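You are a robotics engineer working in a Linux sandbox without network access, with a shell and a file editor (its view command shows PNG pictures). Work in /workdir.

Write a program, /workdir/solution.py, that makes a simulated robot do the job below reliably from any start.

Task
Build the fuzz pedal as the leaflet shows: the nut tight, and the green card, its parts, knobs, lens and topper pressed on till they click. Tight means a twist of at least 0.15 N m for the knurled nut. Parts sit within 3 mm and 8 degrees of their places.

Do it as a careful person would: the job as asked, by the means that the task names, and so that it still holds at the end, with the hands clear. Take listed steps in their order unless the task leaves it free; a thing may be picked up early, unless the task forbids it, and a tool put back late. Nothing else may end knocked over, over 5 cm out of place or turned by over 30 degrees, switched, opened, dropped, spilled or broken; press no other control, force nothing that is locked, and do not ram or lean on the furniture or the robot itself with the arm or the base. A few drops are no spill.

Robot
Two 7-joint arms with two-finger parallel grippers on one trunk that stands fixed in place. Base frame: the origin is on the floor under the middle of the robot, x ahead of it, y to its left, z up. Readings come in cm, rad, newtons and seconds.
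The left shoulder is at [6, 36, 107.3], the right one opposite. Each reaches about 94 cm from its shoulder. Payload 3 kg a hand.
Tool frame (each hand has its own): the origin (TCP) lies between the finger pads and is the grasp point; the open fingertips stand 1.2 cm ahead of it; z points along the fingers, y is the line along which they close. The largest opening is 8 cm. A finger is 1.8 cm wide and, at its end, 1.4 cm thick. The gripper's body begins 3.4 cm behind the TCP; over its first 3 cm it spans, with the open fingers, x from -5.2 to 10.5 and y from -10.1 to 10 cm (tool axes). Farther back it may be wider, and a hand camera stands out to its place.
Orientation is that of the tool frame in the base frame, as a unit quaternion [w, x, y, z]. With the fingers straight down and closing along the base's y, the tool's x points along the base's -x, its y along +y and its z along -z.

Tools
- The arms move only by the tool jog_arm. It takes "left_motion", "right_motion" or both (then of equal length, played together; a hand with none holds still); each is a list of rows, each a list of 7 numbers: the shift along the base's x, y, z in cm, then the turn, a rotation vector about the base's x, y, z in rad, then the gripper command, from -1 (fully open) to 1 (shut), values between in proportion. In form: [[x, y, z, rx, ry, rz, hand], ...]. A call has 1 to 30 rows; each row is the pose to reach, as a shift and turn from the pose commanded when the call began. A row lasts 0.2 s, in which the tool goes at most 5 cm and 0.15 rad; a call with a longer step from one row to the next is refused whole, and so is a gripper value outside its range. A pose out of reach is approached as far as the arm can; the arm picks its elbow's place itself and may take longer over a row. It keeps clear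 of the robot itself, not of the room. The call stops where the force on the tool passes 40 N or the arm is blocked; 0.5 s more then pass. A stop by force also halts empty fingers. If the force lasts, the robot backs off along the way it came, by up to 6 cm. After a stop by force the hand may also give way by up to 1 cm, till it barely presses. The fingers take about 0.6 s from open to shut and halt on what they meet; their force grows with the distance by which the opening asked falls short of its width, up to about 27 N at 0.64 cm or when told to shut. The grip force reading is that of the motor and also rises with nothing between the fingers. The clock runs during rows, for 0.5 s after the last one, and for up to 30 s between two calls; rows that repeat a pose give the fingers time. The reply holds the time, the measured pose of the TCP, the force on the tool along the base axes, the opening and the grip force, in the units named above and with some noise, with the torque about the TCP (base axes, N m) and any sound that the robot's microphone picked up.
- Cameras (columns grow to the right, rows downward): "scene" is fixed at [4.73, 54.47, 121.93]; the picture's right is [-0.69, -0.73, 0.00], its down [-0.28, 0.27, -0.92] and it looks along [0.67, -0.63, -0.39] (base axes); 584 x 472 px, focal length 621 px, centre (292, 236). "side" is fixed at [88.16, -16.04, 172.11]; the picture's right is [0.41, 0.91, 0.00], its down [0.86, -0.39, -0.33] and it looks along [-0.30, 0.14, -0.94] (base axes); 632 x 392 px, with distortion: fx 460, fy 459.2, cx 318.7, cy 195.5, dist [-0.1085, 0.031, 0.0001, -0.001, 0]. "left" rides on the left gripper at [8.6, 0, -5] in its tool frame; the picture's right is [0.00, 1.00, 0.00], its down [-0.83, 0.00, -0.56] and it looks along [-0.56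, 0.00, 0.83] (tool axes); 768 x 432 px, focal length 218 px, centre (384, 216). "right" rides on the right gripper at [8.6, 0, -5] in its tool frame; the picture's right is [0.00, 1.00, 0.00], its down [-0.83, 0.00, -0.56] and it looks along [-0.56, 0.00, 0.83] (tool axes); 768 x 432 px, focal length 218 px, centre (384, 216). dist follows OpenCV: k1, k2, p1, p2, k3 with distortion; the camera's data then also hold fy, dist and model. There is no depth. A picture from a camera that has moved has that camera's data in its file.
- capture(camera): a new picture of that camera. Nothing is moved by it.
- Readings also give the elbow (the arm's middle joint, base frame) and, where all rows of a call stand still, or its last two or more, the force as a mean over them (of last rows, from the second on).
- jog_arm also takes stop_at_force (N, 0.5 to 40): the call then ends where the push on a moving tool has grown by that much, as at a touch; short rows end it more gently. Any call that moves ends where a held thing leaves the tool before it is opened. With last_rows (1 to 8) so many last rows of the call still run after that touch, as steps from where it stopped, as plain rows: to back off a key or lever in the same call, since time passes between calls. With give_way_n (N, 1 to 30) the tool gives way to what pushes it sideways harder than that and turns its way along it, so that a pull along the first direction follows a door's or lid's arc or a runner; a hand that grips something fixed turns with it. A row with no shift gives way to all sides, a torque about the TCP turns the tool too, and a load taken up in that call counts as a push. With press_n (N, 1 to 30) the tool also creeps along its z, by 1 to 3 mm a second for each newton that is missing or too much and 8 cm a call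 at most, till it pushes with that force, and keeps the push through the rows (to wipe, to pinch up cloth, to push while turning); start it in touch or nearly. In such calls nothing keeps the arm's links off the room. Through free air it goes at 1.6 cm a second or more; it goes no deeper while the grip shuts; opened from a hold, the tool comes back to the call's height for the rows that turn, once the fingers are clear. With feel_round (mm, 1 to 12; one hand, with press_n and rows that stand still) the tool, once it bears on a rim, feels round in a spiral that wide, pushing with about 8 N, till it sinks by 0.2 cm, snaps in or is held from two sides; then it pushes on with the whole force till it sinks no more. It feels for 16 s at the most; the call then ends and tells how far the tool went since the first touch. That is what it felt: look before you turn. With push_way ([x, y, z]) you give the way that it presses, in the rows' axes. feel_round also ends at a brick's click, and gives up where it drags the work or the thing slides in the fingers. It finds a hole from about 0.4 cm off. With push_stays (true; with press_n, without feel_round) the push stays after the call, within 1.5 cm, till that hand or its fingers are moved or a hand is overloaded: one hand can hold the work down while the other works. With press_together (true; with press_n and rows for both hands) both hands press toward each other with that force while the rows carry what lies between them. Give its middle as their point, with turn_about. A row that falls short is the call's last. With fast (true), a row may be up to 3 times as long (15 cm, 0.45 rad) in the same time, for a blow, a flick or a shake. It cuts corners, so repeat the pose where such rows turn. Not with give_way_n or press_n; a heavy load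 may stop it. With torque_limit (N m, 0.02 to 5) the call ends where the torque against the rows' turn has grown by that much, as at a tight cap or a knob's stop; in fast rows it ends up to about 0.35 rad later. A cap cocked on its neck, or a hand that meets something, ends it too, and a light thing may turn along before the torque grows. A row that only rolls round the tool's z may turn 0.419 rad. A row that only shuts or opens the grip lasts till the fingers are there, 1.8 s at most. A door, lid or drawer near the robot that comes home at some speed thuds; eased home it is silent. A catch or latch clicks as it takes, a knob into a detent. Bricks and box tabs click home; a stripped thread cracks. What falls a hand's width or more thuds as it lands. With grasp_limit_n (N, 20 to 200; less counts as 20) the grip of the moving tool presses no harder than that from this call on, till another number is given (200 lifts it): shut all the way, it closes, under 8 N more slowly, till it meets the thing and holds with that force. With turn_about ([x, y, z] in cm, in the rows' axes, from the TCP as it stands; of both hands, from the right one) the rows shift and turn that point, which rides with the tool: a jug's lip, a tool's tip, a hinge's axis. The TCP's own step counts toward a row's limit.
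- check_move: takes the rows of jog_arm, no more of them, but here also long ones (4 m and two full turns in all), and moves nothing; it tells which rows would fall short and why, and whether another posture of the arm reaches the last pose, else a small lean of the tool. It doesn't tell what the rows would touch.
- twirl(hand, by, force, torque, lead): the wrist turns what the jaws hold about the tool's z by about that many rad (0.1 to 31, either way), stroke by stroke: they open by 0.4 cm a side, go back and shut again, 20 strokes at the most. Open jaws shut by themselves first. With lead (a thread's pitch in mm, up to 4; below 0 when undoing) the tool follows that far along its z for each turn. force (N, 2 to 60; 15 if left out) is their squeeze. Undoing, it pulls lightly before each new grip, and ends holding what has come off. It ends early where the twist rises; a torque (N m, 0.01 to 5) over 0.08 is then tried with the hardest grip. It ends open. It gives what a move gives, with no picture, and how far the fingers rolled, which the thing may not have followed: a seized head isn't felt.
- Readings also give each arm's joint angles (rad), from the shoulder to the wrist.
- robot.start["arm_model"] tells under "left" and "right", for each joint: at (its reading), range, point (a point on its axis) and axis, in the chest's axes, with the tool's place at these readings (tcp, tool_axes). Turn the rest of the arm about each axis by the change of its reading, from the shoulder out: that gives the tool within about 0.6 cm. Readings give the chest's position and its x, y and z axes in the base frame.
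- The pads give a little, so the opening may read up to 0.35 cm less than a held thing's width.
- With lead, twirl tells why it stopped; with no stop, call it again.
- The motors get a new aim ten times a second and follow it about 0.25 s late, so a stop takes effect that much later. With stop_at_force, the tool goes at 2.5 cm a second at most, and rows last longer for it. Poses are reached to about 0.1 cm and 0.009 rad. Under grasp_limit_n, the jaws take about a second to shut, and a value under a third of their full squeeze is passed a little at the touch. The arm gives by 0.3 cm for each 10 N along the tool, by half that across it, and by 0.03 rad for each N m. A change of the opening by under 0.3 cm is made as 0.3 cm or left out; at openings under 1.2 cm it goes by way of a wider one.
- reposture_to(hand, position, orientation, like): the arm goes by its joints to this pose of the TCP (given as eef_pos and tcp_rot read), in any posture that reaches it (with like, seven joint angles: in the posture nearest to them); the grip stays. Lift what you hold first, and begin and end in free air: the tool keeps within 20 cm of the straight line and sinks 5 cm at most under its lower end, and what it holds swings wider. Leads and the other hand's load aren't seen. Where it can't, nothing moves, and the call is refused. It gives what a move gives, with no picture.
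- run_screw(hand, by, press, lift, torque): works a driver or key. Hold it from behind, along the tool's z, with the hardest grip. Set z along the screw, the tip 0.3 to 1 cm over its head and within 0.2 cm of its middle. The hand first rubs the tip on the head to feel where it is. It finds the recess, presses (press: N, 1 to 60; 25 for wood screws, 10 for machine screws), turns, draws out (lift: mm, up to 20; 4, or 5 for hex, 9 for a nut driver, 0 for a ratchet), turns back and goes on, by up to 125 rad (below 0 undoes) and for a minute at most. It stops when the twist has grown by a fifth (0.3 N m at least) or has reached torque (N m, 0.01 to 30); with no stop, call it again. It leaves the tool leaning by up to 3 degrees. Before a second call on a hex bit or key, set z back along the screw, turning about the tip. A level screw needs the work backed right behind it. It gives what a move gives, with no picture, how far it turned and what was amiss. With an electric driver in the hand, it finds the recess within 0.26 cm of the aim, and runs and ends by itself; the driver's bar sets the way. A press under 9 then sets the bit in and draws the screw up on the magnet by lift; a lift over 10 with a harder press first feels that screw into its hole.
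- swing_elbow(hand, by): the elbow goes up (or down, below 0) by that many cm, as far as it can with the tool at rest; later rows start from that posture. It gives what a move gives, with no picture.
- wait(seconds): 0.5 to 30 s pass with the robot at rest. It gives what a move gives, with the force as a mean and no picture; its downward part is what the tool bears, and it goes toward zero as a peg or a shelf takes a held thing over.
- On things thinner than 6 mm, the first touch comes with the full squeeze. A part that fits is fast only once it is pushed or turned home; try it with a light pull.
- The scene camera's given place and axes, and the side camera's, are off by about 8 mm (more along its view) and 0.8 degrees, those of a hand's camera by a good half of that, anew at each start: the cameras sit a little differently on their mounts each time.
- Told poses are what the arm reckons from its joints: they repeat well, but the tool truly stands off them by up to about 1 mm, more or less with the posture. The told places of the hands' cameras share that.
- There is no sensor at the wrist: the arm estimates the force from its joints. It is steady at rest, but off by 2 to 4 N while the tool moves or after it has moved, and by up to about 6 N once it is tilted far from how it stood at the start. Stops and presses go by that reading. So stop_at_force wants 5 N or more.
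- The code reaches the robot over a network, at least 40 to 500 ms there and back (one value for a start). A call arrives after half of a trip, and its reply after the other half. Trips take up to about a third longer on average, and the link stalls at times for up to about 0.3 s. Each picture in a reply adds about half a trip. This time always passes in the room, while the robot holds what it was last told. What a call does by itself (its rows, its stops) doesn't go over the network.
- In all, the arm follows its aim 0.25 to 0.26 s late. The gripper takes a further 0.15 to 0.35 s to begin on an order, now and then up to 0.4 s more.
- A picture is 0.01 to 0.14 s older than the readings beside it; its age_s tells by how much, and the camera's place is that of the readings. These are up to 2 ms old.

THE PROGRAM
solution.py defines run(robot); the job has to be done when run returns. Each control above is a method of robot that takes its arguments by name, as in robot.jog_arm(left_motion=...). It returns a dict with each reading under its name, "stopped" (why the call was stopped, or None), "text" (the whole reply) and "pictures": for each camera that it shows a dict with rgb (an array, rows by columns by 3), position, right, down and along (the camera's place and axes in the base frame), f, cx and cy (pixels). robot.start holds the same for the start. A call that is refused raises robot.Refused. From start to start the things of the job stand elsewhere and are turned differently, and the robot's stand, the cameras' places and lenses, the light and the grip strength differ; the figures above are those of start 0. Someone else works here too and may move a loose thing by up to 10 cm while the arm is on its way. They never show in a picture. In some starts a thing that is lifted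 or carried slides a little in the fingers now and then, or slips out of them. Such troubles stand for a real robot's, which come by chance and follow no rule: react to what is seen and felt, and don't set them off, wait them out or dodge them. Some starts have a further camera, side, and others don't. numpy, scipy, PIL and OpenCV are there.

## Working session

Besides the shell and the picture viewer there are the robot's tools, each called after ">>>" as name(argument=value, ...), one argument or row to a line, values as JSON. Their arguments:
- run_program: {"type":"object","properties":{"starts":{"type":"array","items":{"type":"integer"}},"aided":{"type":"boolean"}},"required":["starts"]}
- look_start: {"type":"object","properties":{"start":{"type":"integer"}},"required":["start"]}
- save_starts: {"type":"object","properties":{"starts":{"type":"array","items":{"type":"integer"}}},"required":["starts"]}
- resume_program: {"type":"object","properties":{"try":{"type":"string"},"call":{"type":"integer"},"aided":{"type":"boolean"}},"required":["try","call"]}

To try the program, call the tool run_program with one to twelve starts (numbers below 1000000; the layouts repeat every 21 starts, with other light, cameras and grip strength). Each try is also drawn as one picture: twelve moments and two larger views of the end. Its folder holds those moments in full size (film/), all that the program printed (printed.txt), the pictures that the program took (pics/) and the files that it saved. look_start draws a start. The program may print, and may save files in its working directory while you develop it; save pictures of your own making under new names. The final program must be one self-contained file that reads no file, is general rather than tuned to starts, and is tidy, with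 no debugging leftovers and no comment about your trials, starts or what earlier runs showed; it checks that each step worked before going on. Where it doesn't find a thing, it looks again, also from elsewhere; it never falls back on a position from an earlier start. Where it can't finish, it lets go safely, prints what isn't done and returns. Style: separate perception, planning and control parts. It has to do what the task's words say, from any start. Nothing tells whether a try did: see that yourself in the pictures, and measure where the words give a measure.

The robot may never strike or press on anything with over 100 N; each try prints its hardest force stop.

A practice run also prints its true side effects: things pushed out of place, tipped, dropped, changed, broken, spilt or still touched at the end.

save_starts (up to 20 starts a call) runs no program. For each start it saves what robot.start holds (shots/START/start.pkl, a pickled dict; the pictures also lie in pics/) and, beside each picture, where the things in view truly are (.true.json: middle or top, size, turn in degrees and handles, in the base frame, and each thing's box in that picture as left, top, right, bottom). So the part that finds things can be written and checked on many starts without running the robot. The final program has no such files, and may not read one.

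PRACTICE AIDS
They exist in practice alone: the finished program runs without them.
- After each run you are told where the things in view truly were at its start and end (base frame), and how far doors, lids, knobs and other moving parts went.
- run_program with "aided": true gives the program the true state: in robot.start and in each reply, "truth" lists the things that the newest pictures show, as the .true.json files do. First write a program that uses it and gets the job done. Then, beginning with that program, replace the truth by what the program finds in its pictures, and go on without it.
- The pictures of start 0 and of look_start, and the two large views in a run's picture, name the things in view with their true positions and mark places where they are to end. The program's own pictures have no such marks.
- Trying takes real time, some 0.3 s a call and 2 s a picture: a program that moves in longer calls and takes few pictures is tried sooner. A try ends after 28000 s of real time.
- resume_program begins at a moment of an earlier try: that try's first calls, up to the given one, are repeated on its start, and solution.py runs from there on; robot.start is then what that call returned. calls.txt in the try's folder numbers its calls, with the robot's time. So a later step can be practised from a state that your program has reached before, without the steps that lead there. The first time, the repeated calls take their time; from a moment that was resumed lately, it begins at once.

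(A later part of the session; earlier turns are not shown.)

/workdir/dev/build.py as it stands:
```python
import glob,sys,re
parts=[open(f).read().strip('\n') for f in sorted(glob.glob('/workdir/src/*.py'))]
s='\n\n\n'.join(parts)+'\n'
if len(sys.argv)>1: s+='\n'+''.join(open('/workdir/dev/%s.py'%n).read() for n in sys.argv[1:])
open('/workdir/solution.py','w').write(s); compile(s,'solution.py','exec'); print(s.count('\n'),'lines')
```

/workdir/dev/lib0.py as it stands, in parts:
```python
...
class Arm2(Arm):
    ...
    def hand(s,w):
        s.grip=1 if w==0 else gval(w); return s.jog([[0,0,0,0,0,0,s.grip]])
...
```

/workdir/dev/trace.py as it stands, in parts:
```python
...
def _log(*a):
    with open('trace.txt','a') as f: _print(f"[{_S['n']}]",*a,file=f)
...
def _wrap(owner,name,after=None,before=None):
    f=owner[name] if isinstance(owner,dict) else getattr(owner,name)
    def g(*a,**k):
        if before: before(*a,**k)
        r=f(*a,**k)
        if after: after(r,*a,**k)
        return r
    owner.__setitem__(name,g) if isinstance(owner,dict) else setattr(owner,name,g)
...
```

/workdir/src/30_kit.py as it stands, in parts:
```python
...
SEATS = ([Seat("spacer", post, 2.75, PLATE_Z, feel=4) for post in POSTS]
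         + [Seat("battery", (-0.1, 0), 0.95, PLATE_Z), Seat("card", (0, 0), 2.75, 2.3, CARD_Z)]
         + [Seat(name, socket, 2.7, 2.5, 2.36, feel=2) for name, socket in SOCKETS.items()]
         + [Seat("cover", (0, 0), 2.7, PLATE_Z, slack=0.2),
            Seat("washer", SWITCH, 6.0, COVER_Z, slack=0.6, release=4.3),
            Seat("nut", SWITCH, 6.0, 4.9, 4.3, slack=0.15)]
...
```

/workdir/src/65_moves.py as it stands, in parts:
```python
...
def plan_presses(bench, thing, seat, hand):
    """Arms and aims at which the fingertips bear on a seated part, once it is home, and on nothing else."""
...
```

```bash
cd /workdir && cat dev/trace.py; cat dev/mock.py | head -60; cat src/50_bench.py
```

```text
import time as _time, pickle as _pickle, traceback as _tb
_S=dict(t=0,truth={},job=None,n=0,views=[])
_print=print
def _log(*a):
    with open('trace.txt','a') as f: _print(f"[{_S['n']}]",*a,file=f)
def print(*a):
    _log(*[_short(str(x)) for x in a])
    if not str(a[0]).startswith('Trying'): _print(*a,flush=True)
def _m(p): b=_S['job'].bench; return '('+','.join(f'{v:.2f}' for v in (b.pedal.local(p[:3]) if b else p[:3]))+')'
def _aim(a): return _m(a)+f'y{a[3]:.0f}p{a[4]:.0f}'
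def _th(t): return f'{t.kind.name} {_m(t.pose.pos)} yaw{t.pose.yaw:.0f} t{t.pose.tilt:.0f} s{t.score:.2f}'
def _true(kind,pos):
    T=[t for t in _S['truth'] if kind.name.split()[-1] in t['name']]
    if not T: return ''
    t=min(T,key=lambda t:np.linalg.norm(np.array(t['centre'])[:2]-pos[:2]))
    return f" TRUE d{(np.array(t['centre'])-pos).round(1).tolist()} y{wrap(t['yaw']+90):.0f} t{t['tilt']}"
import re as _re
def _short(s):
    s=_re.sub(r'stopped in row \d+ \(\w+ hand\): ','',s).split('; the commanded')[0]
    return {'the force on the tool changed by as much as was asked':'touch','it sank and bears again, or is held from two sides':'sank/held'}.get(s,s[:90])
class _Robot:
    def __init__(s,r): s._r=r; s.start=r.start; s.Refused=r.Refused
    def __getattr__(s,name):
        f=getattr(s._r,name)
        def call(**k):
            r=f(**k); _S['n']+=1; _S['t']=r.get('time',_S['t'])
            if name=='capture' and r.get('truth') is not None: _S['truth']=r['truth']
            side=k.get('hand') or ('left' if 'left_motion' in k else 'right')
            if name=='jog_arm': _S['q']=r.get(side+'_joint angles',r.get(side+'_joint_angles',[0]))
            if name=='twirl': _S['tw']=_S.get('tw',0)+1
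            if name=='check_move':
                if 'fall short' in r['text']: _log('   short',r['text'].split('(',1)[1][:70])
            elif name!='capture' and (r.get('stopped') or r.get('heard') or 'feel_round' in k or 'out of reach' in r['text'] ) and not (name=='jog_arm' and k.get('stop_at_force',0)>15 and 'asked' in str(r.get('stopped'))):
                x=[l for l in r['text'].split('\n') if 'since the first' in l or 'rolled' in l or 'out of reach' in l]
                _log('   ',name[:3],'feel' if 'feel_round' in k else k.get('stop_at_force',''),_m(np.array(r[side+'_eef_pos'])),'F',np.round(r[side+'_wrist_force']).tolist(),f"w{r[side+'_width']}",r.get('heard') or '',
                     _short(str(r.get('stopped'))),[l.split(':')[-1] for l in x] or '', f"stroke {_S['tw']}" if name=='twirl' else '', np.round(_S['q'],1).tolist() if 'blocked' in str(r.get('stopped')) or '40 N' in str(r.get('stopped')) else '')
            return r
        return call
def _wrap(owner,name,after=None,before=None):
    f=owner[name] if isinstance(owner,dict) else getattr(owner,name)
    def g(*a,**k):
        if before: before(*a,**k)
        r=f(*a,**k)
        if after: after(r,*a,**k)
        return r
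    owner.__setitem__(name,g) if isinstance(owner,dict) else setattr(owner,name,g)
def _save(job,tag):
    b=job.bench; P=lambda p:(p.pos,p.rot); L=lambda ts:[(t.kind.name,P(t.pose),t.score) for t in ts]
    _pickle.dump(dict(mat=P(b.mat),pedal=P(b.pedal),loose=L(b.loose),fitted=L(b.fitted),side=job.hand.side,n=_S['n'],
        hands={s:(P(h.camera.mount),h.camera.gain,h.aim,P(h.commanded),h.opening) for s,h in job.hands.items()}),open(f'state_{tag}.pkl','wb'))
def _restore(job,f):
    d=_pickle.load(open(f,'rb')); b=job.bench=Bench(Pose(*d['mat'])); b.pedal=Pose(*d['pedal'])
    b.loose,b.fitted=([Thing(KINDS[n],Pose(*p),s) for n,p,s in d[k]] for k in('loose','fitted')); job.hand=job.hands[d['side']]
    for s,(m,g,a,c,o) in d['hands'].items():
        h=job.hands[s]; h.camera.mount,h.camera.gain,h.aim,h.commanded,h.opening=Pose(*m),g,a,Pose(*c),o
def _looked(v,h): _S['views'].append((_S['n'],h.side,v.opening,(v.hand.pos,v.hand.rot),_S['truth'])); v.n=_S['n']; _pickle.dump(_S['views'],open('views.pkl','wb'))
_wrap(Hand,'look',_looked)
_wrap(Job,'__init__',lambda r,j,*a:_S.update(job=j))
_wrap(Job,'survey',lambda r,j:_log('mat',j.bench.mat.pos.round(2),f'{j.bench.mat.yaw:.2f}','pedal',j.bench.pedal.pos.round(2),f'{j.bench.pedal.yaw:.2f}','missing',[k.name for k in KINDS.values() if j.bench.missing(k)],'low',[_th(t) for t in j.bench.loose if t.score<.25]))
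_wrap(Job,'install',before=lambda j,s:(_log('=====',len(j.bench.fitted),s.kind.name,f'cpu{_time.process_time():.0f}',j.hand.side[0],np.round(_S['q'],1).tolist()),_save(j,len(j.bench.fitted))))
_wrap(Job,'inspect',lambda r,j,t,s:_log(' see' if r else ' NOT',_th(t),f'v{len(t.views)}',_true(t.kind,t.pose.pos)))
_wrap(Job,'sweep',before=lambda j,*a:_log(' sweep',*a))
def _appr(r,j,t,s,*a):
    m=r[0]; g=m.grip; _log(' FIT' if m.seat else ' MAT',m.side[0],f'c{m.cost:.1f} d{g.depth:.2f} p{g.price:.1f} w{g.width:.2f}',_aim(m.pick),'>',_aim(m.put),_true(t.kind,t.pose.pos))
_wrap(Job,'approach',_appr)
_wrap(Job,'insert',before=lambda j,m,p:_S.update(load=m.grip))
def _load(v,h):
    g=_S.pop('load',None)
    if g: _log(f'  load w{v.opening}',_true(g.thing.kind,(v.hand@g.held).pos))
_wrap(Hand,'look',_load)
_wrap(Job,'straighten',lambda r,j,h:_log('  ->',np.round(h.joints,1).tolist()),lambda j,h:_log('  straighten',h.side,np.round(h.joints,1).tolist()))
_wrap(Job,'push',lambda r,j,h,f:_log(f'  push {f} proud {r:.2f}',j.hand.heard))
_wrap(globals(),'still_there',lambda r,t,v:r or _log('  hover doubt',_true(t.kind,t.pose.pos)))
_wrap(Job,'let_go',before=lambda j,g,o:_log('  let go',_m((j.hand.measured@g.held).pos-g.thing.kind.half*Z)))
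_run=run
def run(robot):
    try: _run(_Robot(robot))
    except Exception: _log(_tb.format_exc()[-1500:])
    _log('END',f'cpu{_time.process_time():.0f} t{_S["t"]:.0f} mem{__import__("resource").getrusage(0).ru_maxrss//1024}')
# crude stand-in for the robot: flat-shaded pictures, parts that stick in the grip. Only for catching coding errors.
import sys,os; os.makedirs('/workdir/tmp/mock',exist_ok=True); os.chdir('/workdir/tmp/mock')
exec(open('/workdir/dev/t_plan.py').read().split("def show")[0])
_B=bench_of([f for f in RUNS if f[-10:-8]==sys.argv[1]][0]); _L=[(t.kind.name,t.pose.pos,t.pose.rot) for t in _B.loose]; _M=(_B.pedal.pos,_B.pedal.rot)
exec(compile(open('/workdir/solution.py').read(),'solution.py','exec'))
COL=dict(red=(200,30,30),orange=(220,110,30),yellow=(220,190,30),green=(30,140,60),blue=(30,70,120),black=(35,35,35),light=(215,215,210))
class Mock:
    class Refused(Exception): pass
    def __init__(s):
        s.mat=Pose(*_M); s.things=[Thing(KINDS[n],Pose(p,r)) for n,p,r in _L]; s.t=0; s.held=None; s.rng=np.random.default_rng(0); s.turns=0
        s.pose={k:Pose(p,tool_axes(0)) for k,p in(('left',(60,11,107)),('right',(45,-30,100)))}; s.w=dict(left=8.,right=8.); s.q=dict(left=0.,right=0.); s.start=s.reply()
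    def reply(s,**k):
        r=dict(time=s.t,stopped=None,text='',pictures={})
        for h,p in s.pose.items():
            x,y,z,w=Rotation.from_matrix(p.rot).as_quat(); r.update({h+'_eef_pos':p.pos.round(2),h+'_tcp_rot':[w,x,y,z],h+'_width':round(s.w[h],2),h+'_wrist_force':[0,0,0],h+'_torque':[0,0,0],h+'_joint angles':[0,0,s.q[h],0,0,0,0]})
        return {**r,**k}
    def check_move(s,**k): return s.reply(text='every row is in reach')
    def twirl(s,hand,by,**k):
        s.turns+=1; s.w[hand]=3.9; p=s.pose[hand]; s.pose[hand]=Pose(p.pos,turn(-by*Z)@p.rot); return s.reply(stopped='rose to the torque' if s.turns>2 else None)
    def reposture_to(s,hand,position,**k): s.pose[hand]=Pose(position,tool_axes(0)); s.q[hand]=0.; return s.reply()
    def jog_arm(s,left_motion=None,right_motion=None,**k):
        h='left' if left_motion else 'right'; rows=np.array(left_motion or right_motion); p0=s.pose[h]; assert len(rows)<=30; s.t+=.2*len(rows)+.5; s.q[h]+=.01; out={}
        for r in rows:
            p=Pose(p0.pos+r[:3],turn(r[3:6])@p0.rot); assert np.linalg.norm(p.pos-s.pose[h].pos)<5 and degrees_apart(p.rot,s.pose[h].rot)<8.6,'step'; s.pose[h]=p
            w=4*(1-r[6]); assert 0<=w<=8
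            if s.held: s.held[0].pose=p@s.held[1]
            if s.held and w>0:
                t=s.held[0]; s.held=None; q=s.mat.local(t.pose.pos); rot=levelled(t.kind,t.pose.rot); z=76-(t.kind.skin@rot[2]).min()
                for seat in SEATS:
                    if seat.kind is t.kind and np.linalg.norm(q[:2]-seat.place)<.3: z=76+seat.rest+t.kind.half
                t.pose=Pose([*t.pose.pos[:2],z],rot)
            if w==0 and not s.held and s.w[h]>0 and len(rows)==3:
                t=min(s.things,key=lambda t:np.linalg.norm(t.pose.pos-p(.6*Z)))
                if np.linalg.norm(t.pose.pos-p(.6*Z))<1.6: s.held=t,p.inverse()@t.pose; s.w[h]=np.ptp(t.kind.skin@s.held[1].rot[1])-.08
            if not s.held: s.w[h]=w
            if s.held and 'stop_at_force' not in k and s.rng.random()<float(os.environ.get('SLIP',0)):
                t=s.held[0]; s.held=None; s.w[h]=0; rot=levelled(t.kind,t.pose.rot); t.pose=Pose([*t.pose.pos[:2],76-(t.kind.skin@rot[2]).min()],rot); print('MOCK slip'); return s.reply(stopped='slipped')
        if k.get('stop_at_force',0)>=19: out['heard']='snap' if s.rng.random()<.8 else ''
        return s.reply(**out)
    def capture(s,camera):
        e=s.pose[camera]@CAMERA_MOUNT; a=np.full((432,768,3),185,np.uint8); F=[]
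        def P(x): q=e.local(x); return ((q[:,:2]/np.maximum(q[:,2:],.3)*218+[383.5,215.5])*16).astype(np.int32)
        for i,(sh,po,col) in enumerate([(MAT,s.mat,(70,100,150)),(NEST,s.mat,(120,100,70))]+[(t.kind.shape,t.pose,COL[t.kind.tint]) for t in s.things]):
            for j,c in enumerate(sh.corners):
                w=po(c); F.append((-99+i if i<2 and j==0 else w[:,2].max(),w,col if j==0 else (200,200,200)))
            if i>1:
                for tint,pr in s.things[i-2].kind.probes.items():
                    if tint not in(s.things[i-2].kind.tint,'navy'): F+=[(po(sh.corners[0])[:,2].max()+.01,po(q[:3]+.16*np.vstack([np.eye(3),-np.eye(3)])*(1-abs(q[3:]))),COL[tint]) for q in pr if (po.rot@q[3:])@(e.pos-po(q[:3]))>0]
        for _,w,col in sorted(F,key=lambda f:f[0]):
            n=len(w)//2
            if len(w)>40 or np.ptp(w[:,1])>30:
                if np.ptp(w[:,1])>30:
                    for y in range(-33,33,3):
                        for x in range(-3,4):
                            q=s.mat(lifted(rectangle(3,3,3*x,y+1.5),0))
                            if e.local(q)[:,2].min()>.5: cv2.fillConvexPoly(a,P(q),col,cv2.LINE_8,4)
                    continue
            if e.local(w)[:,2].min()<.5: continue
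            cv2.fillConvexPoly(a,cv2.convexHull(P(w)),tuple(int(c*.72) for c in col) if len(w)>6 else col,cv2.LINE_AA,4)
            if len(w)>6: cv2.fillConvexPoly(a,cv2.convexHull(P(min(w[:n],w[n:],key=lambda q:np.linalg.norm(q.mean(0)-e.pos)))),col,cv2.LINE_AA,4)
def top_view(views, image_of, points):
    """The weighted mean, over the views that see them, of some picture's values at points; and the weight."""
    total, weight = np.zeros((2, *points.shape[:-1]), np.float32)
    for view in views:
        uv = view.project(points)
        trust = pick_pixels(view.clear, uv) * (15 / np.linalg.norm(points - view.eye.pos, axis=-1)) ** 3
        total += trust * pick_pixels(image_of(view), uv)
        weight += trust
    return total / (weight + 1e-3), weight


def ring_cue(views, points, kind):
    """How well the edges at each point, at the height of a standing tube's top, form that top's rings."""
    samples = kind.shape.samples
    samples = samples[(samples[:, 2] > kind.half - 0.01) & (samples[:, 12] == 0)][::2]
    total, weight = np.zeros((2, *points.shape[:-1]), np.float32)
    for view in views:
        trust = view.sees(points) * (15 / np.linalg.norm(points - view.eye.pos, axis=-1)) ** 3
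        near = trust > 0.2
        for sample in samples:
            uv, n = view.edge_normals(points[near] + sample[:3] * [1, 1, 0], sample[3:6])
            total[near] += trust[near] * (pick_pixels(view.soft_edges, uv) * doubled(n)).sum(1)
        weight += trust * near * len(samples)
    return total / (weight + 0.1)


def peaks(values, floor, apart):
    """Rows and columns of the local maxima above a floor, the highest first."""
    size = 2 * apart + 1
    found = np.argwhere((values >= cv2.dilate(values, np.ones((size, size), np.uint8))) & (values > floor))
    kept = []
    for cell in found[np.argsort(-values[tuple(found.T)])]:
        if all(np.abs(cell - other).max() > apart for other in kept):
            kept.append(cell)
    return kept


def find_mat(views):
    """The blue mat's pose and how well it matched, from views taken high above the bench."""
    step, best = 0.5, (-np.inf, None)
    ticks = np.arange(-60, 60, step)
    plane = np.stack(np.broadcast_arrays(ticks[:, None], ticks[None, :], 0.0), -1)
    for yaw in range(-20, 21, 4):
        points = Pose([60, 0, MAT_Z], spin(yaw))(plane)
        blue, weight = top_view(views, lambda view: view.tint("blue"), points)
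        votes = (blue - 0.35) * (weight > 0.005)
        inner, outer = (cv2.boxFilter(votes, -1, tuple(int(n) | 1 for n in size[::-1] / step), normalize=False,
                                      borderType=cv2.BORDER_CONSTANT) for size in (MAT_SIZE, MAT_SIZE + 4))
        score = (inner - 2 * (outer - inner)) * step ** 2 / MAT_SIZE.prod()
        if score.max() > best[0]:
            best = score.max(), Pose(points[np.unravel_index(score.argmax(), score.shape)], spin(yaw))
    return fit(MAT, best[1], views, (1, 1, 0, 0, 0, 3), (8, 6, 4, 3))[0], best[0]


class Bench:
    """What is known to stand where."""

    def __init__(self, mat):
        self.mat = self.pedal = mat
        self.loose, self.fitted = [], []
        self.phantoms = []  # sightings that came to nothing

    def solids(self, but=None):
        """Shape and pose of everything known."""
        return ([(MAT, self.mat), (NEST, self.pedal)]
                + [(t.kind.shape, self.pedal @ t.pose) for t in self.fitted if t is not but]
                + [(t.kind.shape, t.pose) for t in self.loose if t is not but])

    def large_solids(self, kind):
        """What a part of this kind may stand on or hide behind."""
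        return ([(MAT, self.mat), (NEST, self.pedal)] + [(t.kind.shape, self.pedal @ t.pose) for t in self.fitted]
                + [(t.kind.shape, t.pose) for t in self.loose if t.kind.large and t.kind is not kind])

    def relief(self, solids, centre, reach, cell=0.05):
        relief = Relief(centre, reach, cell)
        for shape, pose in solids:
            relief.add(shape, pose)
        return relief

    def missing(self, kind):
        return kind.count - sum(thing.kind is kind for thing in self.loose + self.fitted)

    def nearest(self, kind):
        """Of the loose parts of a kind, the one nearest to the pedal; one that was seen clearly goes first."""
        return min((thing for thing in self.loose if thing.kind is kind), default=None,
                   key=lambda thing: np.linalg.norm(thing.pose.pos - self.pedal.pos) - 40 * min(thing.score, SURE))

    def at_pedal(self, point):
        return np.all(np.abs(self.pedal.local(point)[:2]) < NEST_SIZE / 2 + 0.4)

    def locate_pedal(self, views, play=0.3):
        """Measures the pedal anew by whatever of it is built; with several views, also seeks it further off."""
        shape = Shape().joined(NEST, Pose())
        for thing in self.fitted:
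            shape.joined(thing.kind.shape, thing.pose, edges=thing.kind.large)
        blockers = [(t.kind.shape, t.pose) for t in self.loose if np.linalg.norm(t.pose.pos - self.pedal.pos) < 15]

        def measured(start):
            return fit(shape, start, views, (play, play, 0.03, 0.1, 0.1, 5 * play), (5, 4, 3, 2, 2), blockers=blockers)

        pose, met = measured(self.pedal)
        if len(views) > 1:
            shifts = grid(2.5, 0.1)
            scores = sum(edge_scores(shape, pose, shifts, view, view.soft_edges) * view.scale(pose.pos)
                         for view in views)
            other, other_met = measured(pose.shifted(shifts[scores.argmax()]))
            if other_met > max(met + 0.05, 0.5):
                pose, met = other, other_met
        if met > 0.3:
            self.pedal = Pose([*pose.pos[:2], MAT_Z], spin(pose.yaw))
            self.mat = Pose(self.pedal.pos, self.mat.rot)

    def nearest_views(self, point, views):
        views = [view for view in views if view.sees(np.array([[*point[:2], MAT_Z + 0.5]]))[0]]
        return sorted(views, key=lambda view: np.linalg.norm(view.eye.pos - point))[:4]

    def match(self, kind, near, views, radius=0.7, turns=None):
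        """Looks for a part round a point."""
        views = self.nearest_views(near, views)
        if not views:
            return Thing(kind, Pose(near), -1.0)
        solids = self.large_solids(kind)
        offset, flat, leaning = self.mat.local(near)[:2], turns or resting_turns(kind), []
        if turns is None and np.all(np.abs(offset) < MAT_SIZE / 2 + kind.radius + radius / 2):
            for axis in np.flatnonzero(np.abs(offset) > MAT_SIZE / 2 - 0.3 - radius):
                leaning += leaning_turns(kind, flat, self.mat.rot[:, axis] * np.sign(offset[axis]))
        scene = near, radius, views, self.relief(solids, near, kind.radius + radius + 1), solids
        found = [match_part(kind, flat, *scene)]
        if leaning:
            found.append(match_part(kind, leaning, *scene, leans=True, on_step=True))
        return max(found, key=lambda thing: thing.score)

    def match_tipped(self, seen, views):
        """Looks for a part, of which there is a poor sighting, leaning on something that has no model."""
        kind, near, solids = seen.kind, seen.pose.pos, self.large_solids(seen.kind)
        turns, ground = tipped_turns(levelled(kind, seen.pose.rot)), self.relief(solids, near, kind.radius + 2)
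        tipped = match_part(kind, turns, near, 0.8, views, ground, solids, leans=True)
        return Thing(kind, tipped.pose, tipped.score - 0.12)

    def match_about(self, kind, near, views):
        """Looks for a small part round a rough place, and further on if a weak match lies at the rim of the search."""
        radius = 0.8 if kind.radius < 2 else 1.4
        found = [self.match(kind, near, views, radius)]
        if FAINT < found[0].score < CLEAR and np.linalg.norm((found[0].pose.pos - near)[:2]) > 0.7 * radius:
            found.append(self.match(kind, found[0].pose.pos, views, radius))
        return max(found, key=lambda thing: thing.score)

    def match_large(self, kind, near, yaw, views, radius):
        """Looks for the card or the cover round a point: level, and where that fits badly, at any attitude."""
        turns = [spin(yaw + half + more) for half in (0, 180) for more in range(-12, 13, 3)]
        found = [self.match(kind, near, views, radius, turns)]
        if found[0].score < CLEAR:
            found += match_tumbled(kind, near, self.nearest_views(near, views), self.large_solids(kind))
        return max(found, key=lambda thing: thing.score)

    def recognise(self, thing, views, seat):
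        """The part as the views show it near its last known pose, or on its seat; what does not show is kept."""
        kind, solids = thing.kind, self.large_solids(thing.kind)
        starts = [(thing.pose, (0.15, 0.15, 0.02, 0, 0, 5))]
        if np.linalg.norm(self.pedal.local(thing.pose.pos)[:2] - seat.place) < 0.8:
            rot = levelled(kind, thing.pose.rot)
            starts = [(Pose(self.pedal(seat.pose(height).pos), rot), (0.1, 0.1, 0.1, 2, 2, 5))
                      for height in (seat.rest, seat.entry, seat.home or seat.rest)]
        if kind.large and thing.pose.tilt > 2:
            starts.append((thing.pose, (0.3, 0.3, 0.3, 3, 3, 3)))
        poses = [fit(kind.shape, pose, views, play, blockers=solids)[0] for pose, play in starts]
        found = [Thing(kind, pose, score_pose(kind, pose, views, solids) + 0.03 + 0.15 * thing.sank) for pose in poses]
        if kind.large:
            found.append(self.match_large(kind, thing.pose.pos, thing.pose.yaw, views, 0.8))
        else:
            found += [self.match(kind, thing.pose.pos, views, radius) for radius in {0.8, max(0.8, kind.radius - 0.7)}]
        best = max(found, key=lambda seen: seen.score)
        if best.score < SURE and not kind.large:
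            best = max(best, self.match_tipped(best, views), key=lambda seen: seen.score)
        pose = Pose(best.pose.pos, kind.twin(best.pose.rot, thing.pose.rot))
        return Thing(kind, READERS[kind.name](pose, views) if kind.name in READERS else pose, best.score)

    def discount(self, seen, views):
        """Marks a sighting down if another kind of part of the same colour, not yet fitted, explains it better."""
        for kind in KINDS.values():
            alike = kind is not seen.kind and kind.tint == seen.kind.tint and not (kind.large or seen.kind.large)
            if alike and sum(thing.kind is kind for thing in self.fitted) < kind.count:
                lead = self.match(kind, seen.pose.pos, views, 0.8).score - seen.score
                if lead > 0:
                    seen.score = min(seen.score, LIKELY) - lead

    def watch(self, view):
        """Marks the card or the cover as moved if a picture shows its place well, and does not show it there."""
        for thing in self.loose:
            kind, pose = thing.kind, thing.pose
            if kind.large and view.sees(pose(kind.skin)).mean() > 0.5 and np.linalg.norm(view.eye.pos - pose.pos) < 30:
                blockers = self.large_solids(kind)
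                pose, met = fit(kind.shape, pose, [view], (0.15, 0.15, 0.05, 3, 3, 5), blockers=blockers)
                thing.moved |= met < 0.27 and score_pose(kind, pose, [view], blockers) < FAINT

    def distrust(self, thing):
        """Notes a setback with a part. One that has never been certain may be something else."""
        thing.setbacks += 1
        if thing.setbacks % 2 == 0 and not (thing.certain or thing.kind.large):
            self.loose.remove(thing)
            self.phantoms.append(thing)

    def search_area(self):
        """Points over the part of the bench where the kit may lie, each a little above what it would lie on."""
        step = 0.2
        plane = self.mat(np.stack(np.broadcast_arrays(np.arange(-13.0, DESK_X, step)[:, None],
                                                      np.arange(-44, 48, step)[None, :], 0.0), -1))
        plane[..., 2] = self.relief(self.large_solids(None), self.mat.pos, np.array([30, 55]), step).at(plane)
        return plane

    def find_large(self, kind, views):
        """The card or the cover, found as the largest patch of its colour."""
        points = self.search_area()
        points[..., 2] = MAT_Z + max(1.0, kind.size[2])
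        patch = top_view(views, lambda view: view.tint(kind.tint), points)[0] > 0.6
        patch &= self.mat.local(points)[..., 0] < LEAFLET_X[1]
        patch = cv2.morphologyEx(patch.astype(np.uint8), cv2.MORPH_CLOSE, np.ones((5, 5), np.uint8))
        _, labels, stats, _ = cv2.connectedComponentsWithStats(patch)
        found = [Thing(kind, self.mat, -1.0)]
        for index in np.argsort(-stats[1:, cv2.CC_STAT_AREA])[:2] + 1:
            if stats[index, cv2.CC_STAT_AREA] > 300:
                middle, sides, angle = cv2.minAreaRect(points[labels == index][:, :2].astype(np.float32))
                yaw = angle + 90 * (sides[1] > sides[0])
                found.append(self.match_large(kind, np.array([*middle, MAT_Z]), yaw, views, 1.4))
        return max(found, key=lambda thing: thing.score)

    def sightings(self, kinds, views, far):
        """Every likely part of these kinds in the views, the likeliest first; far adds the desk beside the leaflet."""
        points = self.search_area() + 0.7 * Z
        speckle, weight = top_view(views, lambda view: view.speckle, points)
        x, y, z = np.moveaxis(self.mat.local(points), -1, 0)
        bare = blur(z, 3) < z.min() + 0.05
        free = (weight > 0.1) & ((x < LEAFLET_X[1]) | far & bare & ((y < LEAFLET_Y[0]) | (y > LEAFLET_Y[1])))
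        for pose, size in [(t.pose, t.kind.size) for t in self.loose]:
            free &= (np.abs(pose.local(points)) > size / 2 + 0.2)[..., :2 if pose.tilt < 45 else 3].any(-1)
        found = []
        for kind in kinds:
            tint = top_view(views, lambda view: view.tint("navy" if "navy" in kind.probes else kind.tint), points)[0]
            spread = 1.5 * min(kind.size[:2].prod() ** 0.5, 2.6)
            cues = [0.3 * (blur(tint, spread) - blur(tint, 2.2 * spread)), blur(speckle * ramp(tint, 0.1, 0.5), spread)]
            if kind.round and kind.either_way_up:
                cues.append(0.3 * ring_cue(views, points + (kind.size[2] - 0.7) * Z, kind))
            places = []
            for cue in cues:
                for cell in peaks(cue * free, 0.02, 4)[:2 * kind.count + 6]:
                    if all(np.linalg.norm(points[tuple(cell)] - other) > 0.45 for other in places):
                        places.append(points[tuple(cell)])
            found += [self.match_about(kind, place, views) for place in places]
        for thing in found:  # the edges of the pedal, and of the things behind the mat, can look like anything
            thing.score -= 0.12 * (self.at_pedal(thing.pose.pos) or self.mat.local(thing.pose.pos)[0] > LEAFLET_X[1])
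        return sorted(found, key=lambda thing: -thing.score)

    def take_stock(self, views, kinds, least=0.15, rejected=(), far=False):
        """Adds the parts of these kinds that the views show and that are not yet accounted for."""
        kinds = [kind for kind in kinds if self.missing(kind) > 0]
        for kind in kinds:
            if kind.large:
                thing = self.find_large(kind, views)
                if thing.score > least:
                    self.loose.append(thing)
        small = [kind for kind in kinds if not kind.large]
        for thing in self.sightings(small, views, far) if small else ():
            taken = [t.pose.pos for t in [*self.loose, *self.phantoms, *rejected]]
            taken += [self.pedal(t.pose.pos) for t in self.fitted]
            if thing.score > least and self.missing(thing.kind) > 0 and all(
                    np.linalg.norm(thing.pose.pos - other) > 0.85 for other in taken):
                self.loose.append(thing)
```

```bash
cd /workdir && cat > dev/pop.py <<'EOF'
def _force(j):
    if len(j.bench.fitted) in (6,7,9,10,12,15,16,17):
        j.hand.popped=True
        _log('FORCED secure; options',[(t.kind.name,len(plan_presses(j.bench,t,s,j.hand))) for t,s in zip(j.bench.fitted,SEATS) if s.home])
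_wrap(Job,'secure',before=_force)
EOF
python3 dev/build.py trace pop && (timeout 500 python3 dev/mock.py 42 2>&1 | tail -12; grep -E "FORCED|END|Trace|Error" tmp/mock/trace.txt | tail -12)
```

```text
2439 lines
Something came loose: pressing the parts again.
Something came loose: pressing the parts again.
Something came loose: pressing the parts again.
Something came loose: pressing the parts again.
Something came loose: pressing the parts again.
Something came loose: pressing the parts again.
Something came loose: pressing the parts again.
Something came loose: pressing the parts again.
The pedal is built.
[728] END cpu81 t1186 mem291
[630] END cpu88 t1074 mem330
[613] END cpu99 t859 mem335
[275] FORCED secure; options [('card', 4)]
[347] FORCED secure; options [('card', 0), ('red capacitor', 837)]
[466] FORCED secure; options [('card', 0), ('red capacitor', 478), ('yellow capacitor', 436), ('chip', 660)]
[507] FORCED secure; options [('card', 0), ('red capacitor', 0), ('yellow capacitor', 0), ('chip', 0)]
[575] FORCED secure; options [('card', 0), ('red capacitor', 0), ('yellow capacitor', 0), ('chip', 0), ('nut', 4)]
[698] FORCED secure; options [('card', 0), ('red capacitor', 0), ('yellow capacitor', 0), ('chip', 0), ('nut', 4), ('knob', 1180), ('knob', 1174), ('knob', 1256)]
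[748] FORCED secure; options [('card', 0), ('red capacitor', 0), ('yellow capacitor', 0), ('chip', 0), ('nut', 0), ('knob', 1179), ('knob', 1169), ('knob', 1256), ('topper', 1380)]
[802] FORCED secure; options [('card', 0), ('red capacitor', 0), ('yellow capacitor', 0), ('chip', 0), ('nut', 0), ('knob', 1180), ('knob', 1174), ('knob', 1256), ('topper', 1380), ('lens', 1192)]
[826] END cpu198 t1392 mem372
```

>>> run_program(
  starts=[173,145,182,183],
  aided=true,
)

```text
start 173: the program ran to its end; ended at 2027 s after 856 calls; force stops 0; side effects: none; picture: runs/050_start173/film.png
truly, at the start (base frame, cm): pedal battery middle [59.8, 31.5, 76.9], turned 132.0 degrees; board spacer middle [81.7, 20.4, 75.9], turned 123.0 degrees; board spacer middle [59.2, 38.7, 75.9], turned 8.0 degrees; board spacer middle [78.0, 17.8, 76.9], turned 7.0 degrees; board spacer middle [79.7, 38.9, 75.9], turned 42.0 degrees; pedal cover middle [69.2, 13.8, 77.8], turned -90.0 degrees; switch washer middle [75.0, -18.5, 77.0], turned -90.0 degrees; pedal circuit card middle [69.2, 22.2, 78.8], turned -90.0 degrees; chip middle [75.4, -5.5, 77.0], turned -90.0 degrees; film capacitor middle [71.2, -27.9, 76.4], turned 79.0 degrees; film capacitor middle [56.4, -9.0, 75.4], turned -52.0 degrees; knurled nut middle [57.7, -21.0, 75.9], turned -65.0 degrees; pedal knob middle [75.4, -25.2, 76.7], turned 121.0 degrees; pedal knob middle [67.8, -24.1, 76.7], turned 57.0 degrees; pedal knob middle [76.4, -29.1, 76.7], turned 118.0 degrees; lamp lens middle [60.5, -26.9, 76.5], turned 49.0 degrees
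truly, at the end (base frame, cm): pedal battery middle [69.4, 2.9, 77.2], turned -90.0 degrees; board spacer middle [75.0, 5.0, 77.2], turned 122.0 degrees; board spacer middle [63.8, 1.0, 77.2], turned 10.0 degrees; board spacer middle [63.9, 5.0, 77.2], turned 33.0 degrees; pedal cover middle [69.4, 2.9, 78.1], turned -90.0 degrees; switch washer middle [65.2, 3.0, 80.1], turned -74.0 degrees; pedal circuit card middle [69.4, 3.0, 80.1], turned -90.0 degrees; chip middle [68.4, 4.5, 78.8], turned -90.0 degrees; film capacitor middle [69.7, 1.3, 79.0], turned 89.0 degrees; film capacitor middle [67.3, 1.3, 79.0], turned -90.0 degrees; knurled nut middle [65.2, 3.0, 80.7], turned -77.0 degrees; pedal knob middle [74.0, 4.4, 80.9], turned -90.0 degrees; pedal knob middle [74.0, 1.6, 80.9], turned -90.0 degrees; pedal knob middle [71.4, 3.0, 80.9], turned -91.0 degrees; lamp lens middle [68.4, 3.0, 80.6], turned 45.0 degrees; switch topper middle [65.2, 3.0, 82.0], turned -177.0 degrees
Something came loose: pressing the parts again.
Something came loose: pressing the parts again.
Something came loose: pressing the parts again.
Something came loose: pressing the parts again.
Something came loose: pressing the parts again.
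Something came loose: pressing the parts again.
Something came loose: pressing the parts again.
Something came loose: pressing the parts again.
The pedal is built.

start 145: the program ran to its end; ended at 1960 s after 853 calls; force stops 0; side effects: none; picture: runs/050_start145/film.png
truly, at the start (base frame, cm): pedal battery middle [63.7, 31.4, 75.9], turned -25.0 degrees; board spacer middle [73.4, 19.4, 75.9], turned -141.0 degrees; board spacer middle [68.2, 10.7, 76.9], turned 178.0 degrees; board spacer middle [62.0, 22.0, 76.9], turned 144.0 degrees; board spacer middle [56.7, 28.6, 75.9], turned -127.0 degrees; pedal cover middle [59.2, 3.8, 77.8], turned -90.0 degrees; switch washer middle [65.0, -28.5, 77.0], turned -90.0 degrees; pedal circuit card middle [59.2, 12.2, 78.8], turned -90.0 degrees; chip middle [56.1, -30.3, 76.4], turned -94.0 degrees; film capacitor middle [62.4, -34.7, 76.4], turned -130.0 degrees; film capacitor middle [49.6, -6.1, 76.4], turned 27.0 degrees; knurled nut middle [52.9, -37.4, 76.4], turned -68.0 degrees; pedal knob middle [65.0, -22.0, 76.7], turned -90.0 degrees; pedal knob middle [59.2, -22.0, 76.7], turned -90.0 degrees; pedal knob middle [52.3, -32.7, 76.7], turned -120.0 degrees; lamp lens middle [69.4, -34.2, 76.5], turned 35.0 degrees
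truly, at the end (base frame, cm): pedal battery middle [59.4, -7.0, 77.2], turned -90.0 degrees; board spacer middle [64.9, -5.0, 77.2], turned 62.0 degrees; board spacer middle [53.8, -5.0, 77.2], turned -171.0 degrees; pedal cover middle [59.3, -7.0, 78.2], turned -90.0 degrees; switch washer middle [55.1, -7.1, 80.1], turned -90.0 degrees; pedal circuit card middle [59.4, -7.0, 80.1], turned -90.0 degrees; chip middle [58.4, -5.5, 78.8], turned -91.0 degrees; film capacitor middle [59.7, -8.7, 79.0], turned -91.0 degrees; film capacitor middle [57.3, -8.7, 79.0], turned 90.0 degrees; knurled nut middle [55.2, -7.0, 80.7], turned -87.0 degrees; pedal knob middle [64.0, -5.6, 80.9], turned -90.0 degrees; pedal knob middle [64.0, -8.4, 80.9], turned -88.0 degrees; pedal knob middle [61.4, -7.0, 80.9], turned -90.0 degrees; lamp lens middle [58.4, -7.0, 80.6], turned 33.0 degrees; switch topper middle [55.2, -7.0, 82.0], turned -115.0 degrees
Something came loose: pressing the parts again.
Something came loose: pressing the parts again.
Something came loose: pressing the parts again.
Something came loose: pressing the parts again.
Something came loose: pressing the parts again.
Something came loose: pressing the parts again.
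Something came loose: pressing the parts again.
Something came loose: pressing the parts again.
The pedal is built.

start 182: the program ran to its end; ended at 2018 s after 928 calls; force stops 0; side effects: none; picture: runs/050_start182/film.png
truly, at the start (base frame, cm): pedal battery middle [52.7, 34.5, 75.9], turned -135.0 degrees; board spacer middle [63.0, 23.0, 75.9], turned -171.0 degrees; board spacer middle [58.4, 21.3, 76.9], turned 161.0 degrees; board spacer middle [40.9, 31.9, 75.9], turned -157.0 degrees; board spacer middle [58.3, 12.8, 76.9], turned 25.0 degrees; pedal cover middle [49.2, 8.8, 77.8], turned -90.0 degrees; switch washer middle [55.0, -23.5, 77.0], turned -90.0 degrees; pedal circuit card middle [49.2, 17.2, 78.8], turned -90.0 degrees; chip middle [55.4, -10.5, 77.0], turned -90.0 degrees; film capacitor middle [54.2, -32.4, 76.4], turned -26.0 degrees; film capacitor middle [38.1, -12.3, 76.0], turned 165.0 degrees; knurled nut middle [49.2, -32.4, 76.4], turned 124.0 degrees; pedal knob middle [55.0, -17.0, 76.7], turned -90.0 degrees; pedal knob middle [37.5, -25.6, 75.7], turned 179.0 degrees; pedal knob middle [37.4, -21.4, 75.7], turned -6.0 degrees; lamp lens middle [36.9, -29.8, 75.6], turned 76.0 degrees
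truly, at the end (base frame, cm): pedal battery middle [49.3, -2.2, 77.2], turned -90.0 degrees; board spacer middle [43.7, -4.1, 77.2], turned -173.0 degrees; board spacer middle [54.9, -0.2, 77.2], turned 159.0 degrees; board spacer middle [54.9, -4.1, 77.2], turned 26.0 degrees; pedal cover middle [49.3, -2.2, 78.2], turned -90.0 degrees; switch washer middle [45.2, -2.1, 80.1], turned -90.0 degrees; pedal circuit card middle [49.3, -2.1, 80.1], turned -90.0 degrees; chip middle [48.3, -0.6, 78.8], turned -91.0 degrees; film capacitor middle [49.6, -3.8, 79.0], turned -90.0 degrees; film capacitor middle [47.2, -3.8, 79.0], turned -90.0 degrees; knurled nut middle [45.1, -2.1, 80.7], turned 108.0 degrees; pedal knob middle [53.9, -3.5, 80.9], turned -90.0 degrees; pedal knob middle [51.3, -2.1, 80.9], turned -91.0 degrees; pedal knob middle [53.9, -0.7, 80.9], turned -89.0 degrees; lamp lens middle [48.3, -2.1, 80.6], turned -147.0 degrees; switch topper middle [45.1, -2.1, 82.0], turned -114.0 degrees
Something came loose: pressing the parts again.
Something came loose: pressing the parts again.
Something came loose: pressing the parts again.
Something came loose: pressing the parts again.
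Something came loose: pressing the parts again.
Something came loose: pressing the parts again.
Something came loose: pressing the parts again.
Something came loose: pressing the parts again.
The pedal is built.

start 183: the program ran to its end; ended at 1901 s after 826 calls; force stops 0; side effects: none; picture: runs/050_start183/film.png
truly, at the start (base frame, cm): pedal battery middle [44.0, 11.7, 76.9], turned -99.0 degrees; board spacer middle [53.6, 17.9, 76.9], turned 20.0 degrees; board spacer middle [66.6, 20.1, 75.9], turned 68.0 degrees; board spacer middle [54.7, 32.7, 75.9], turned -57.0 degrees; board spacer middle [62.0, 25.0, 76.9], turned 154.0 degrees; pedal cover middle [54.2, 3.8, 77.8], turned -90.0 degrees; switch washer middle [60.0, -28.5, 77.0], turned -90.0 degrees; pedal circuit card middle [54.2, 12.2, 78.8], turned -90.0 degrees; chip middle [67.4, -24.0, 75.4], turned -168.0 degrees; film capacitor middle [56.8, -35.4, 76.4], turned 98.0 degrees; film capacitor middle [42.6, -27.3, 75.4], turned -33.0 degrees; knurled nut middle [42.7, -20.1, 75.9], turned -33.0 degrees; pedal knob middle [50.8, -30.7, 76.7], turned 173.0 degrees; pedal knob middle [64.3, -7.4, 76.7], turned 84.0 degrees; pedal knob middle [63.3, -38.3, 76.7], turned -71.0 degrees; lamp lens middle [42.4, -35.6, 75.5], turned -76.0 degrees
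truly, at the end (base frame, cm): board spacer middle [59.9, -5.0, 77.2], turned 66.0 degrees; board spacer middle [48.7, -5.1, 77.2], turned -56.0 degrees; board spacer middle [48.7, -9.0, 77.2], turned 155.0 degrees; pedal cover middle [54.3, -7.0, 78.2], turned -90.0 degrees; switch washer middle [50.1, -7.0, 80.1], turned -91.0 degrees; pedal circuit card middle [54.3, -7.0, 80.1], turned -90.0 degrees; chip middle [53.3, -5.5, 78.8], turned -91.0 degrees; film capacitor middle [54.6, -8.7, 79.0], turned 90.0 degrees; film capacitor middle [52.2, -8.7, 79.0], turned -90.0 degrees; knurled nut middle [50.1, -7.0, 80.7], turned -42.0 degrees; pedal knob middle [58.9, -5.6, 80.9], turned -91.0 degrees; pedal knob middle [58.9, -8.4, 80.9], turned -89.0 degrees; pedal knob middle [56.3, -7.0, 80.9], turned -89.0 degrees; lamp lens middle [53.3, -7.0, 80.6], turned -92.0 degrees; switch topper middle [50.1, -7.0, 82.0], turned -69.0 degrees; parcel middle [74.2, 62.0, 78.5], turned -90.0 degrees
Something came loose: pressing the parts again.
Something came loose: pressing the parts again.
Something came loose: pressing the parts again.
Something came loose: pressing the parts again.
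Something came loose: pressing the parts again.
Something came loose: pressing the parts again.
Something came loose: pressing the parts again.
Something came loose: pressing the parts again.
The pedal is built.
```

```bash
cd /workdir && python3 dev/build.py; for s in 173 145; do echo "== $s"; grep -nE "pop|snap|push|FORCED|=====|Trying" runs/050_start$s/trace.txt | cut -c1-150 | sed -n '/card/,$p' | awk -F: '{$1="";print}' | cut -c1-130 | head -110; done
```

```text
2354 lines
== 173
 [204] ===== 5 card cpu108 l [0.7, 0.8, -0.3, 1.5, -0.0, 0.7, 1.0]
 [233]   push 27 proud -0.05 snap
 [233] FORCED secure; options [('card', 4)]
 [237]   push 27 proud -0.08 snap
 [237] ===== 6 red capacitor cpu111 l [0.5, 0.8, -0.0, 1.5, 0.0, 0.8, 0.5]
 [283]   push 20 proud 0.19 
 [285]   push 27 proud 0.06 snap
 [285] FORCED secure; options [('card', 0), ('red capacitor', 849)]
 [289]   push 27 proud 0.04 snap
 [289] ===== 7 yellow capacitor cpu115 r [0.5, 0.9, 0.1, 1.4, -0.1, 0.9, 0.0]
 [352]   push 20 proud 0.04 
 [354]   push 27 proud 0.06 
 [435]   push 20 proud 0.11 snap
 [435] ===== 8 chip cpu130 r [0.6, 0.8, -0.1, 1.5, 0.1, 0.8, 1.0]
 [484]   push 27 proud 0.08 snap
 [484] FORCED secure; options [('card', 0), ('red capacitor', 450), ('yellow capacitor', 433), ('chip', 660)]
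 [488]   push 27 proud 0.04 snap
 [492]   push 27 proud 0.08 snap
 [496]   push 27 proud 0.08 snap
 [496] ===== 9 cover cpu140 r [0.4, 1.0, 0.3, 1.3, -0.3, 0.9, -0.8]
 [522] FORCED secure; options [('card', 0), ('red capacitor', 0), ('yellow capacitor', 0), ('chip', 0)]
 [522] ===== 10 washer cpu144 l [0.7, 0.8, -0.2, 1.5, -0.1, 0.7, 1.1]
 [548] ===== 11 nut cpu147 r [0.1, 0.9, 0.7, 1.5, -0.3, 0.9, -1.3]
 [581]     jog feel (-4.13,0.26,6.32) F [2.0, -2.0, 1.0] w2.45 pop sank/held [' [0.04, 0.21, -0.15]']  
 [582]     jog  (-4.13,0.26,6.32) F [2.0, -1.0, 0.0] w3.05 snap None   
 [643]   push 7 proud 0.02 popsnap
 [643] FORCED secure; options [('card', 0), ('red capacitor', 0), ('yellow capacitor', 0), ('chip', 0), ('nut', 4)]
 [647]   push 27 proud 0.00 popsnap
 [647] ===== 12 knob cpu155 r [0.5, 0.8, 0.1, 1.5, -0.1, 0.8, 0.6]
 [678]   push 27 proud 0.08 snap
 [678] ===== 13 knob cpu158 r [0.5, 1.0, 0.0, 1.0, -0.0, 1.1, 0.5]
 [707]     jog 27 (4.68,1.42,6.82) F [-10.0, 4.0, 26.0] w0.0 snap None   
 [708]   push 27 proud 0.03 snap
 [708] ===== 14 knob cpu161 l [0.5, 0.9, -0.1, 1.3, 0.1, 1.0, -0.7]
 [738]     jog 27 (2.01,0.02,6.88) F [-6.0, -4.0, 23.0] w0.0 snap None   
 [739]   push 27 proud 0.09 snap
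 [739] FORCED secure; options [('card', 0), ('red capacitor', 0), ('yellow capacitor', 0), ('chip', 0), ('nut', 4), ('knob', 1176)
 [744]   push 27 proud 0.01 snap
 [749]   push 27 proud 0.07 snap
 [754]   push 27 proud 0.02 snap
 [758]   push 27 proud 0.05 snap
 [758] ===== 15 topper cpu172 l [0.5, 0.9, -0.1, 1.4, 0.1, 0.9, -0.6]
 [788]   push 27 proud 0.20 snap
 [788] FORCED secure; options [('card', 0), ('red capacitor', 0), ('yellow capacitor', 0), ('chip', 0), ('nut', 0), ('knob', 1176)
 [792]   push 27 proud 0.08 snap
 [797]   push 27 proud 0.00 snap
 [801]   push 27 proud 0.05 snap
 [805]   push 27 proud 0.15 snap
 [805] ===== 16 lens cpu180 l [0.5, 0.7, -0.0, 1.7, 0.1, 0.8, -0.6]
 [833]     jog 27 (-1.00,0.05,6.33) F [-6.0, -5.0, 23.0] w0.0 snap None   
 [834]   push 27 proud 0.07 snap
 [834] FORCED secure; options [('card', 0), ('red capacitor', 0), ('yellow capacitor', 0), ('chip', 0), ('nut', 0), ('knob', 1183)
 [838]   push 27 proud 0.07 snap
 [843]   push 27 proud 0.04 snap
 [847]   push 27 proud 0.04 snap
 [851]   push 27 proud 0.16 snap
 [855]   push 27 proud 0.03 snap
== 145
 [209] ===== 5 card cpu88 l [0.2, 0.8, 0.5, 1.7, -0.2, 0.8, -1.3]
 [236]   push 27 proud 0.00 snap
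 [236] FORCED secure; options [('card', 4)]
 [240]   push 27 proud 0.00 snap
 [240] ===== 6 red capacitor cpu91 l [0.7, 0.7, 0.0, 1.7, 0.0, 0.7, 0.7]
 [321]   push 20 proud 0.04 snap
 [321] FORCED secure; options [('card', 0), ('red capacitor', 815)]
 [325]   push 27 proud 0.06 snap
 [325] ===== 7 yellow capacitor cpu106 r [0.4, 0.6, 0.1, 2.0, -0.1, 0.6, -0.0]
 [388]   push 20 proud 0.03 
 [390]   push 27 proud 0.04 
 [470]   push 20 proud 0.04 snap
 [470] ===== 8 chip cpu121 r [-0.0, 0.6, 0.5, 2.1, -0.5, 0.6, -1.8]
 [505]   push 27 proud 0.04 snap
 [505] FORCED secure; options [('card', 0), ('red capacitor', 468), ('yellow capacitor', 422), ('chip', 669)]
 [509]   push 27 proud 0.05 snap
 [513]   push 27 proud 0.05 snap
 [518]   push 27 proud 0.05 snap
 [518] ===== 9 cover cpu128 r [0.2, 0.6, 0.4, 2.0, -0.4, 0.6, -0.8]
 [542] FORCED secure; options [('card', 0), ('red capacitor', 0), ('yellow capacitor', 0), ('chip', 0)]
 [542] ===== 10 washer cpu132 r [-0.1, 0.6, 0.7, 2.0, -0.2, 0.7, -1.5]
 [565] ===== 11 nut cpu135 r [-0.3, 0.5, 0.8, 2.1, -0.2, 0.8, -2.0]
 [643]   push 7 proud 0.03 
 [643] FORCED secure; options [('card', 0), ('red capacitor', 0), ('yellow capacitor', 0), ('chip', 0), ('nut', 4)]
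 [647]   push 27 proud 0.01 
 [647] ===== 12 knob cpu139 r [0.4, 0.5, 0.1, 2.1, -0.1, 0.5, 0.6]
 [676]   push 27 proud 0.10 snap
 [676] ===== 13 knob cpu142 r [0.4, 0.6, -0.0, 1.8, 0.0, 0.7, 1.0]
 [705]   push 27 proud 0.09 snap
 [705] ===== 14 knob cpu145 r [0.1, 0.7, 0.4, 1.8, -0.4, 0.8, -1.4]
 [733]   push 27 proud 0.12 snap
 [733] FORCED secure; options [('card', 0), ('red capacitor', 0), ('yellow capacitor', 0), ('chip', 0), ('nut', 4), ('knob', 1183)
 [739]   push 27 proud 0.03 snap
 [744]   push 27 proud 0.12 snap
 [748]   push 27 proud 0.10 snap
 [752]   push 27 proud 0.12 snap
 [752] ===== 15 topper cpu153 r [0.4, 0.6, 0.1, 1.9, -0.1, 0.6, 0.5]
 [784]   push 27 proud 0.22 snap
 [784] FORCED secure; options [('card', 0), ('red capacitor', 0), ('yellow capacitor', 0), ('chip', 0), ('nut', 0), ('knob', 1183)
 [788]   push 27 proud 0.11 snap
 [792]   push 27 proud 0.12 snap
 [796]   push 27 proud 0.10 snap
 [800]   push 27 proud 0.23 snap
 [800] ===== 16 lens cpu162 r [0.4, 0.4, 0.2, 2.1, -0.1, 0.6, -0.9]
 [832]   push 27 proud 0.11 snap
 [832] FORCED secure; options [('card', 0), ('red capacitor', 0), ('yellow capacitor', 0), ('chip', 0), ('nut', 0), ('knob', 1189)
 [836]   push 27 proud 0.12 snap
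 [840]   push 27 proud 0.12 snap
 [844]   push 27 proud 0.11 snap
 [848]   push 27 proud 0.23 snap
 [852]   push 27 proud 0.09 snap
```

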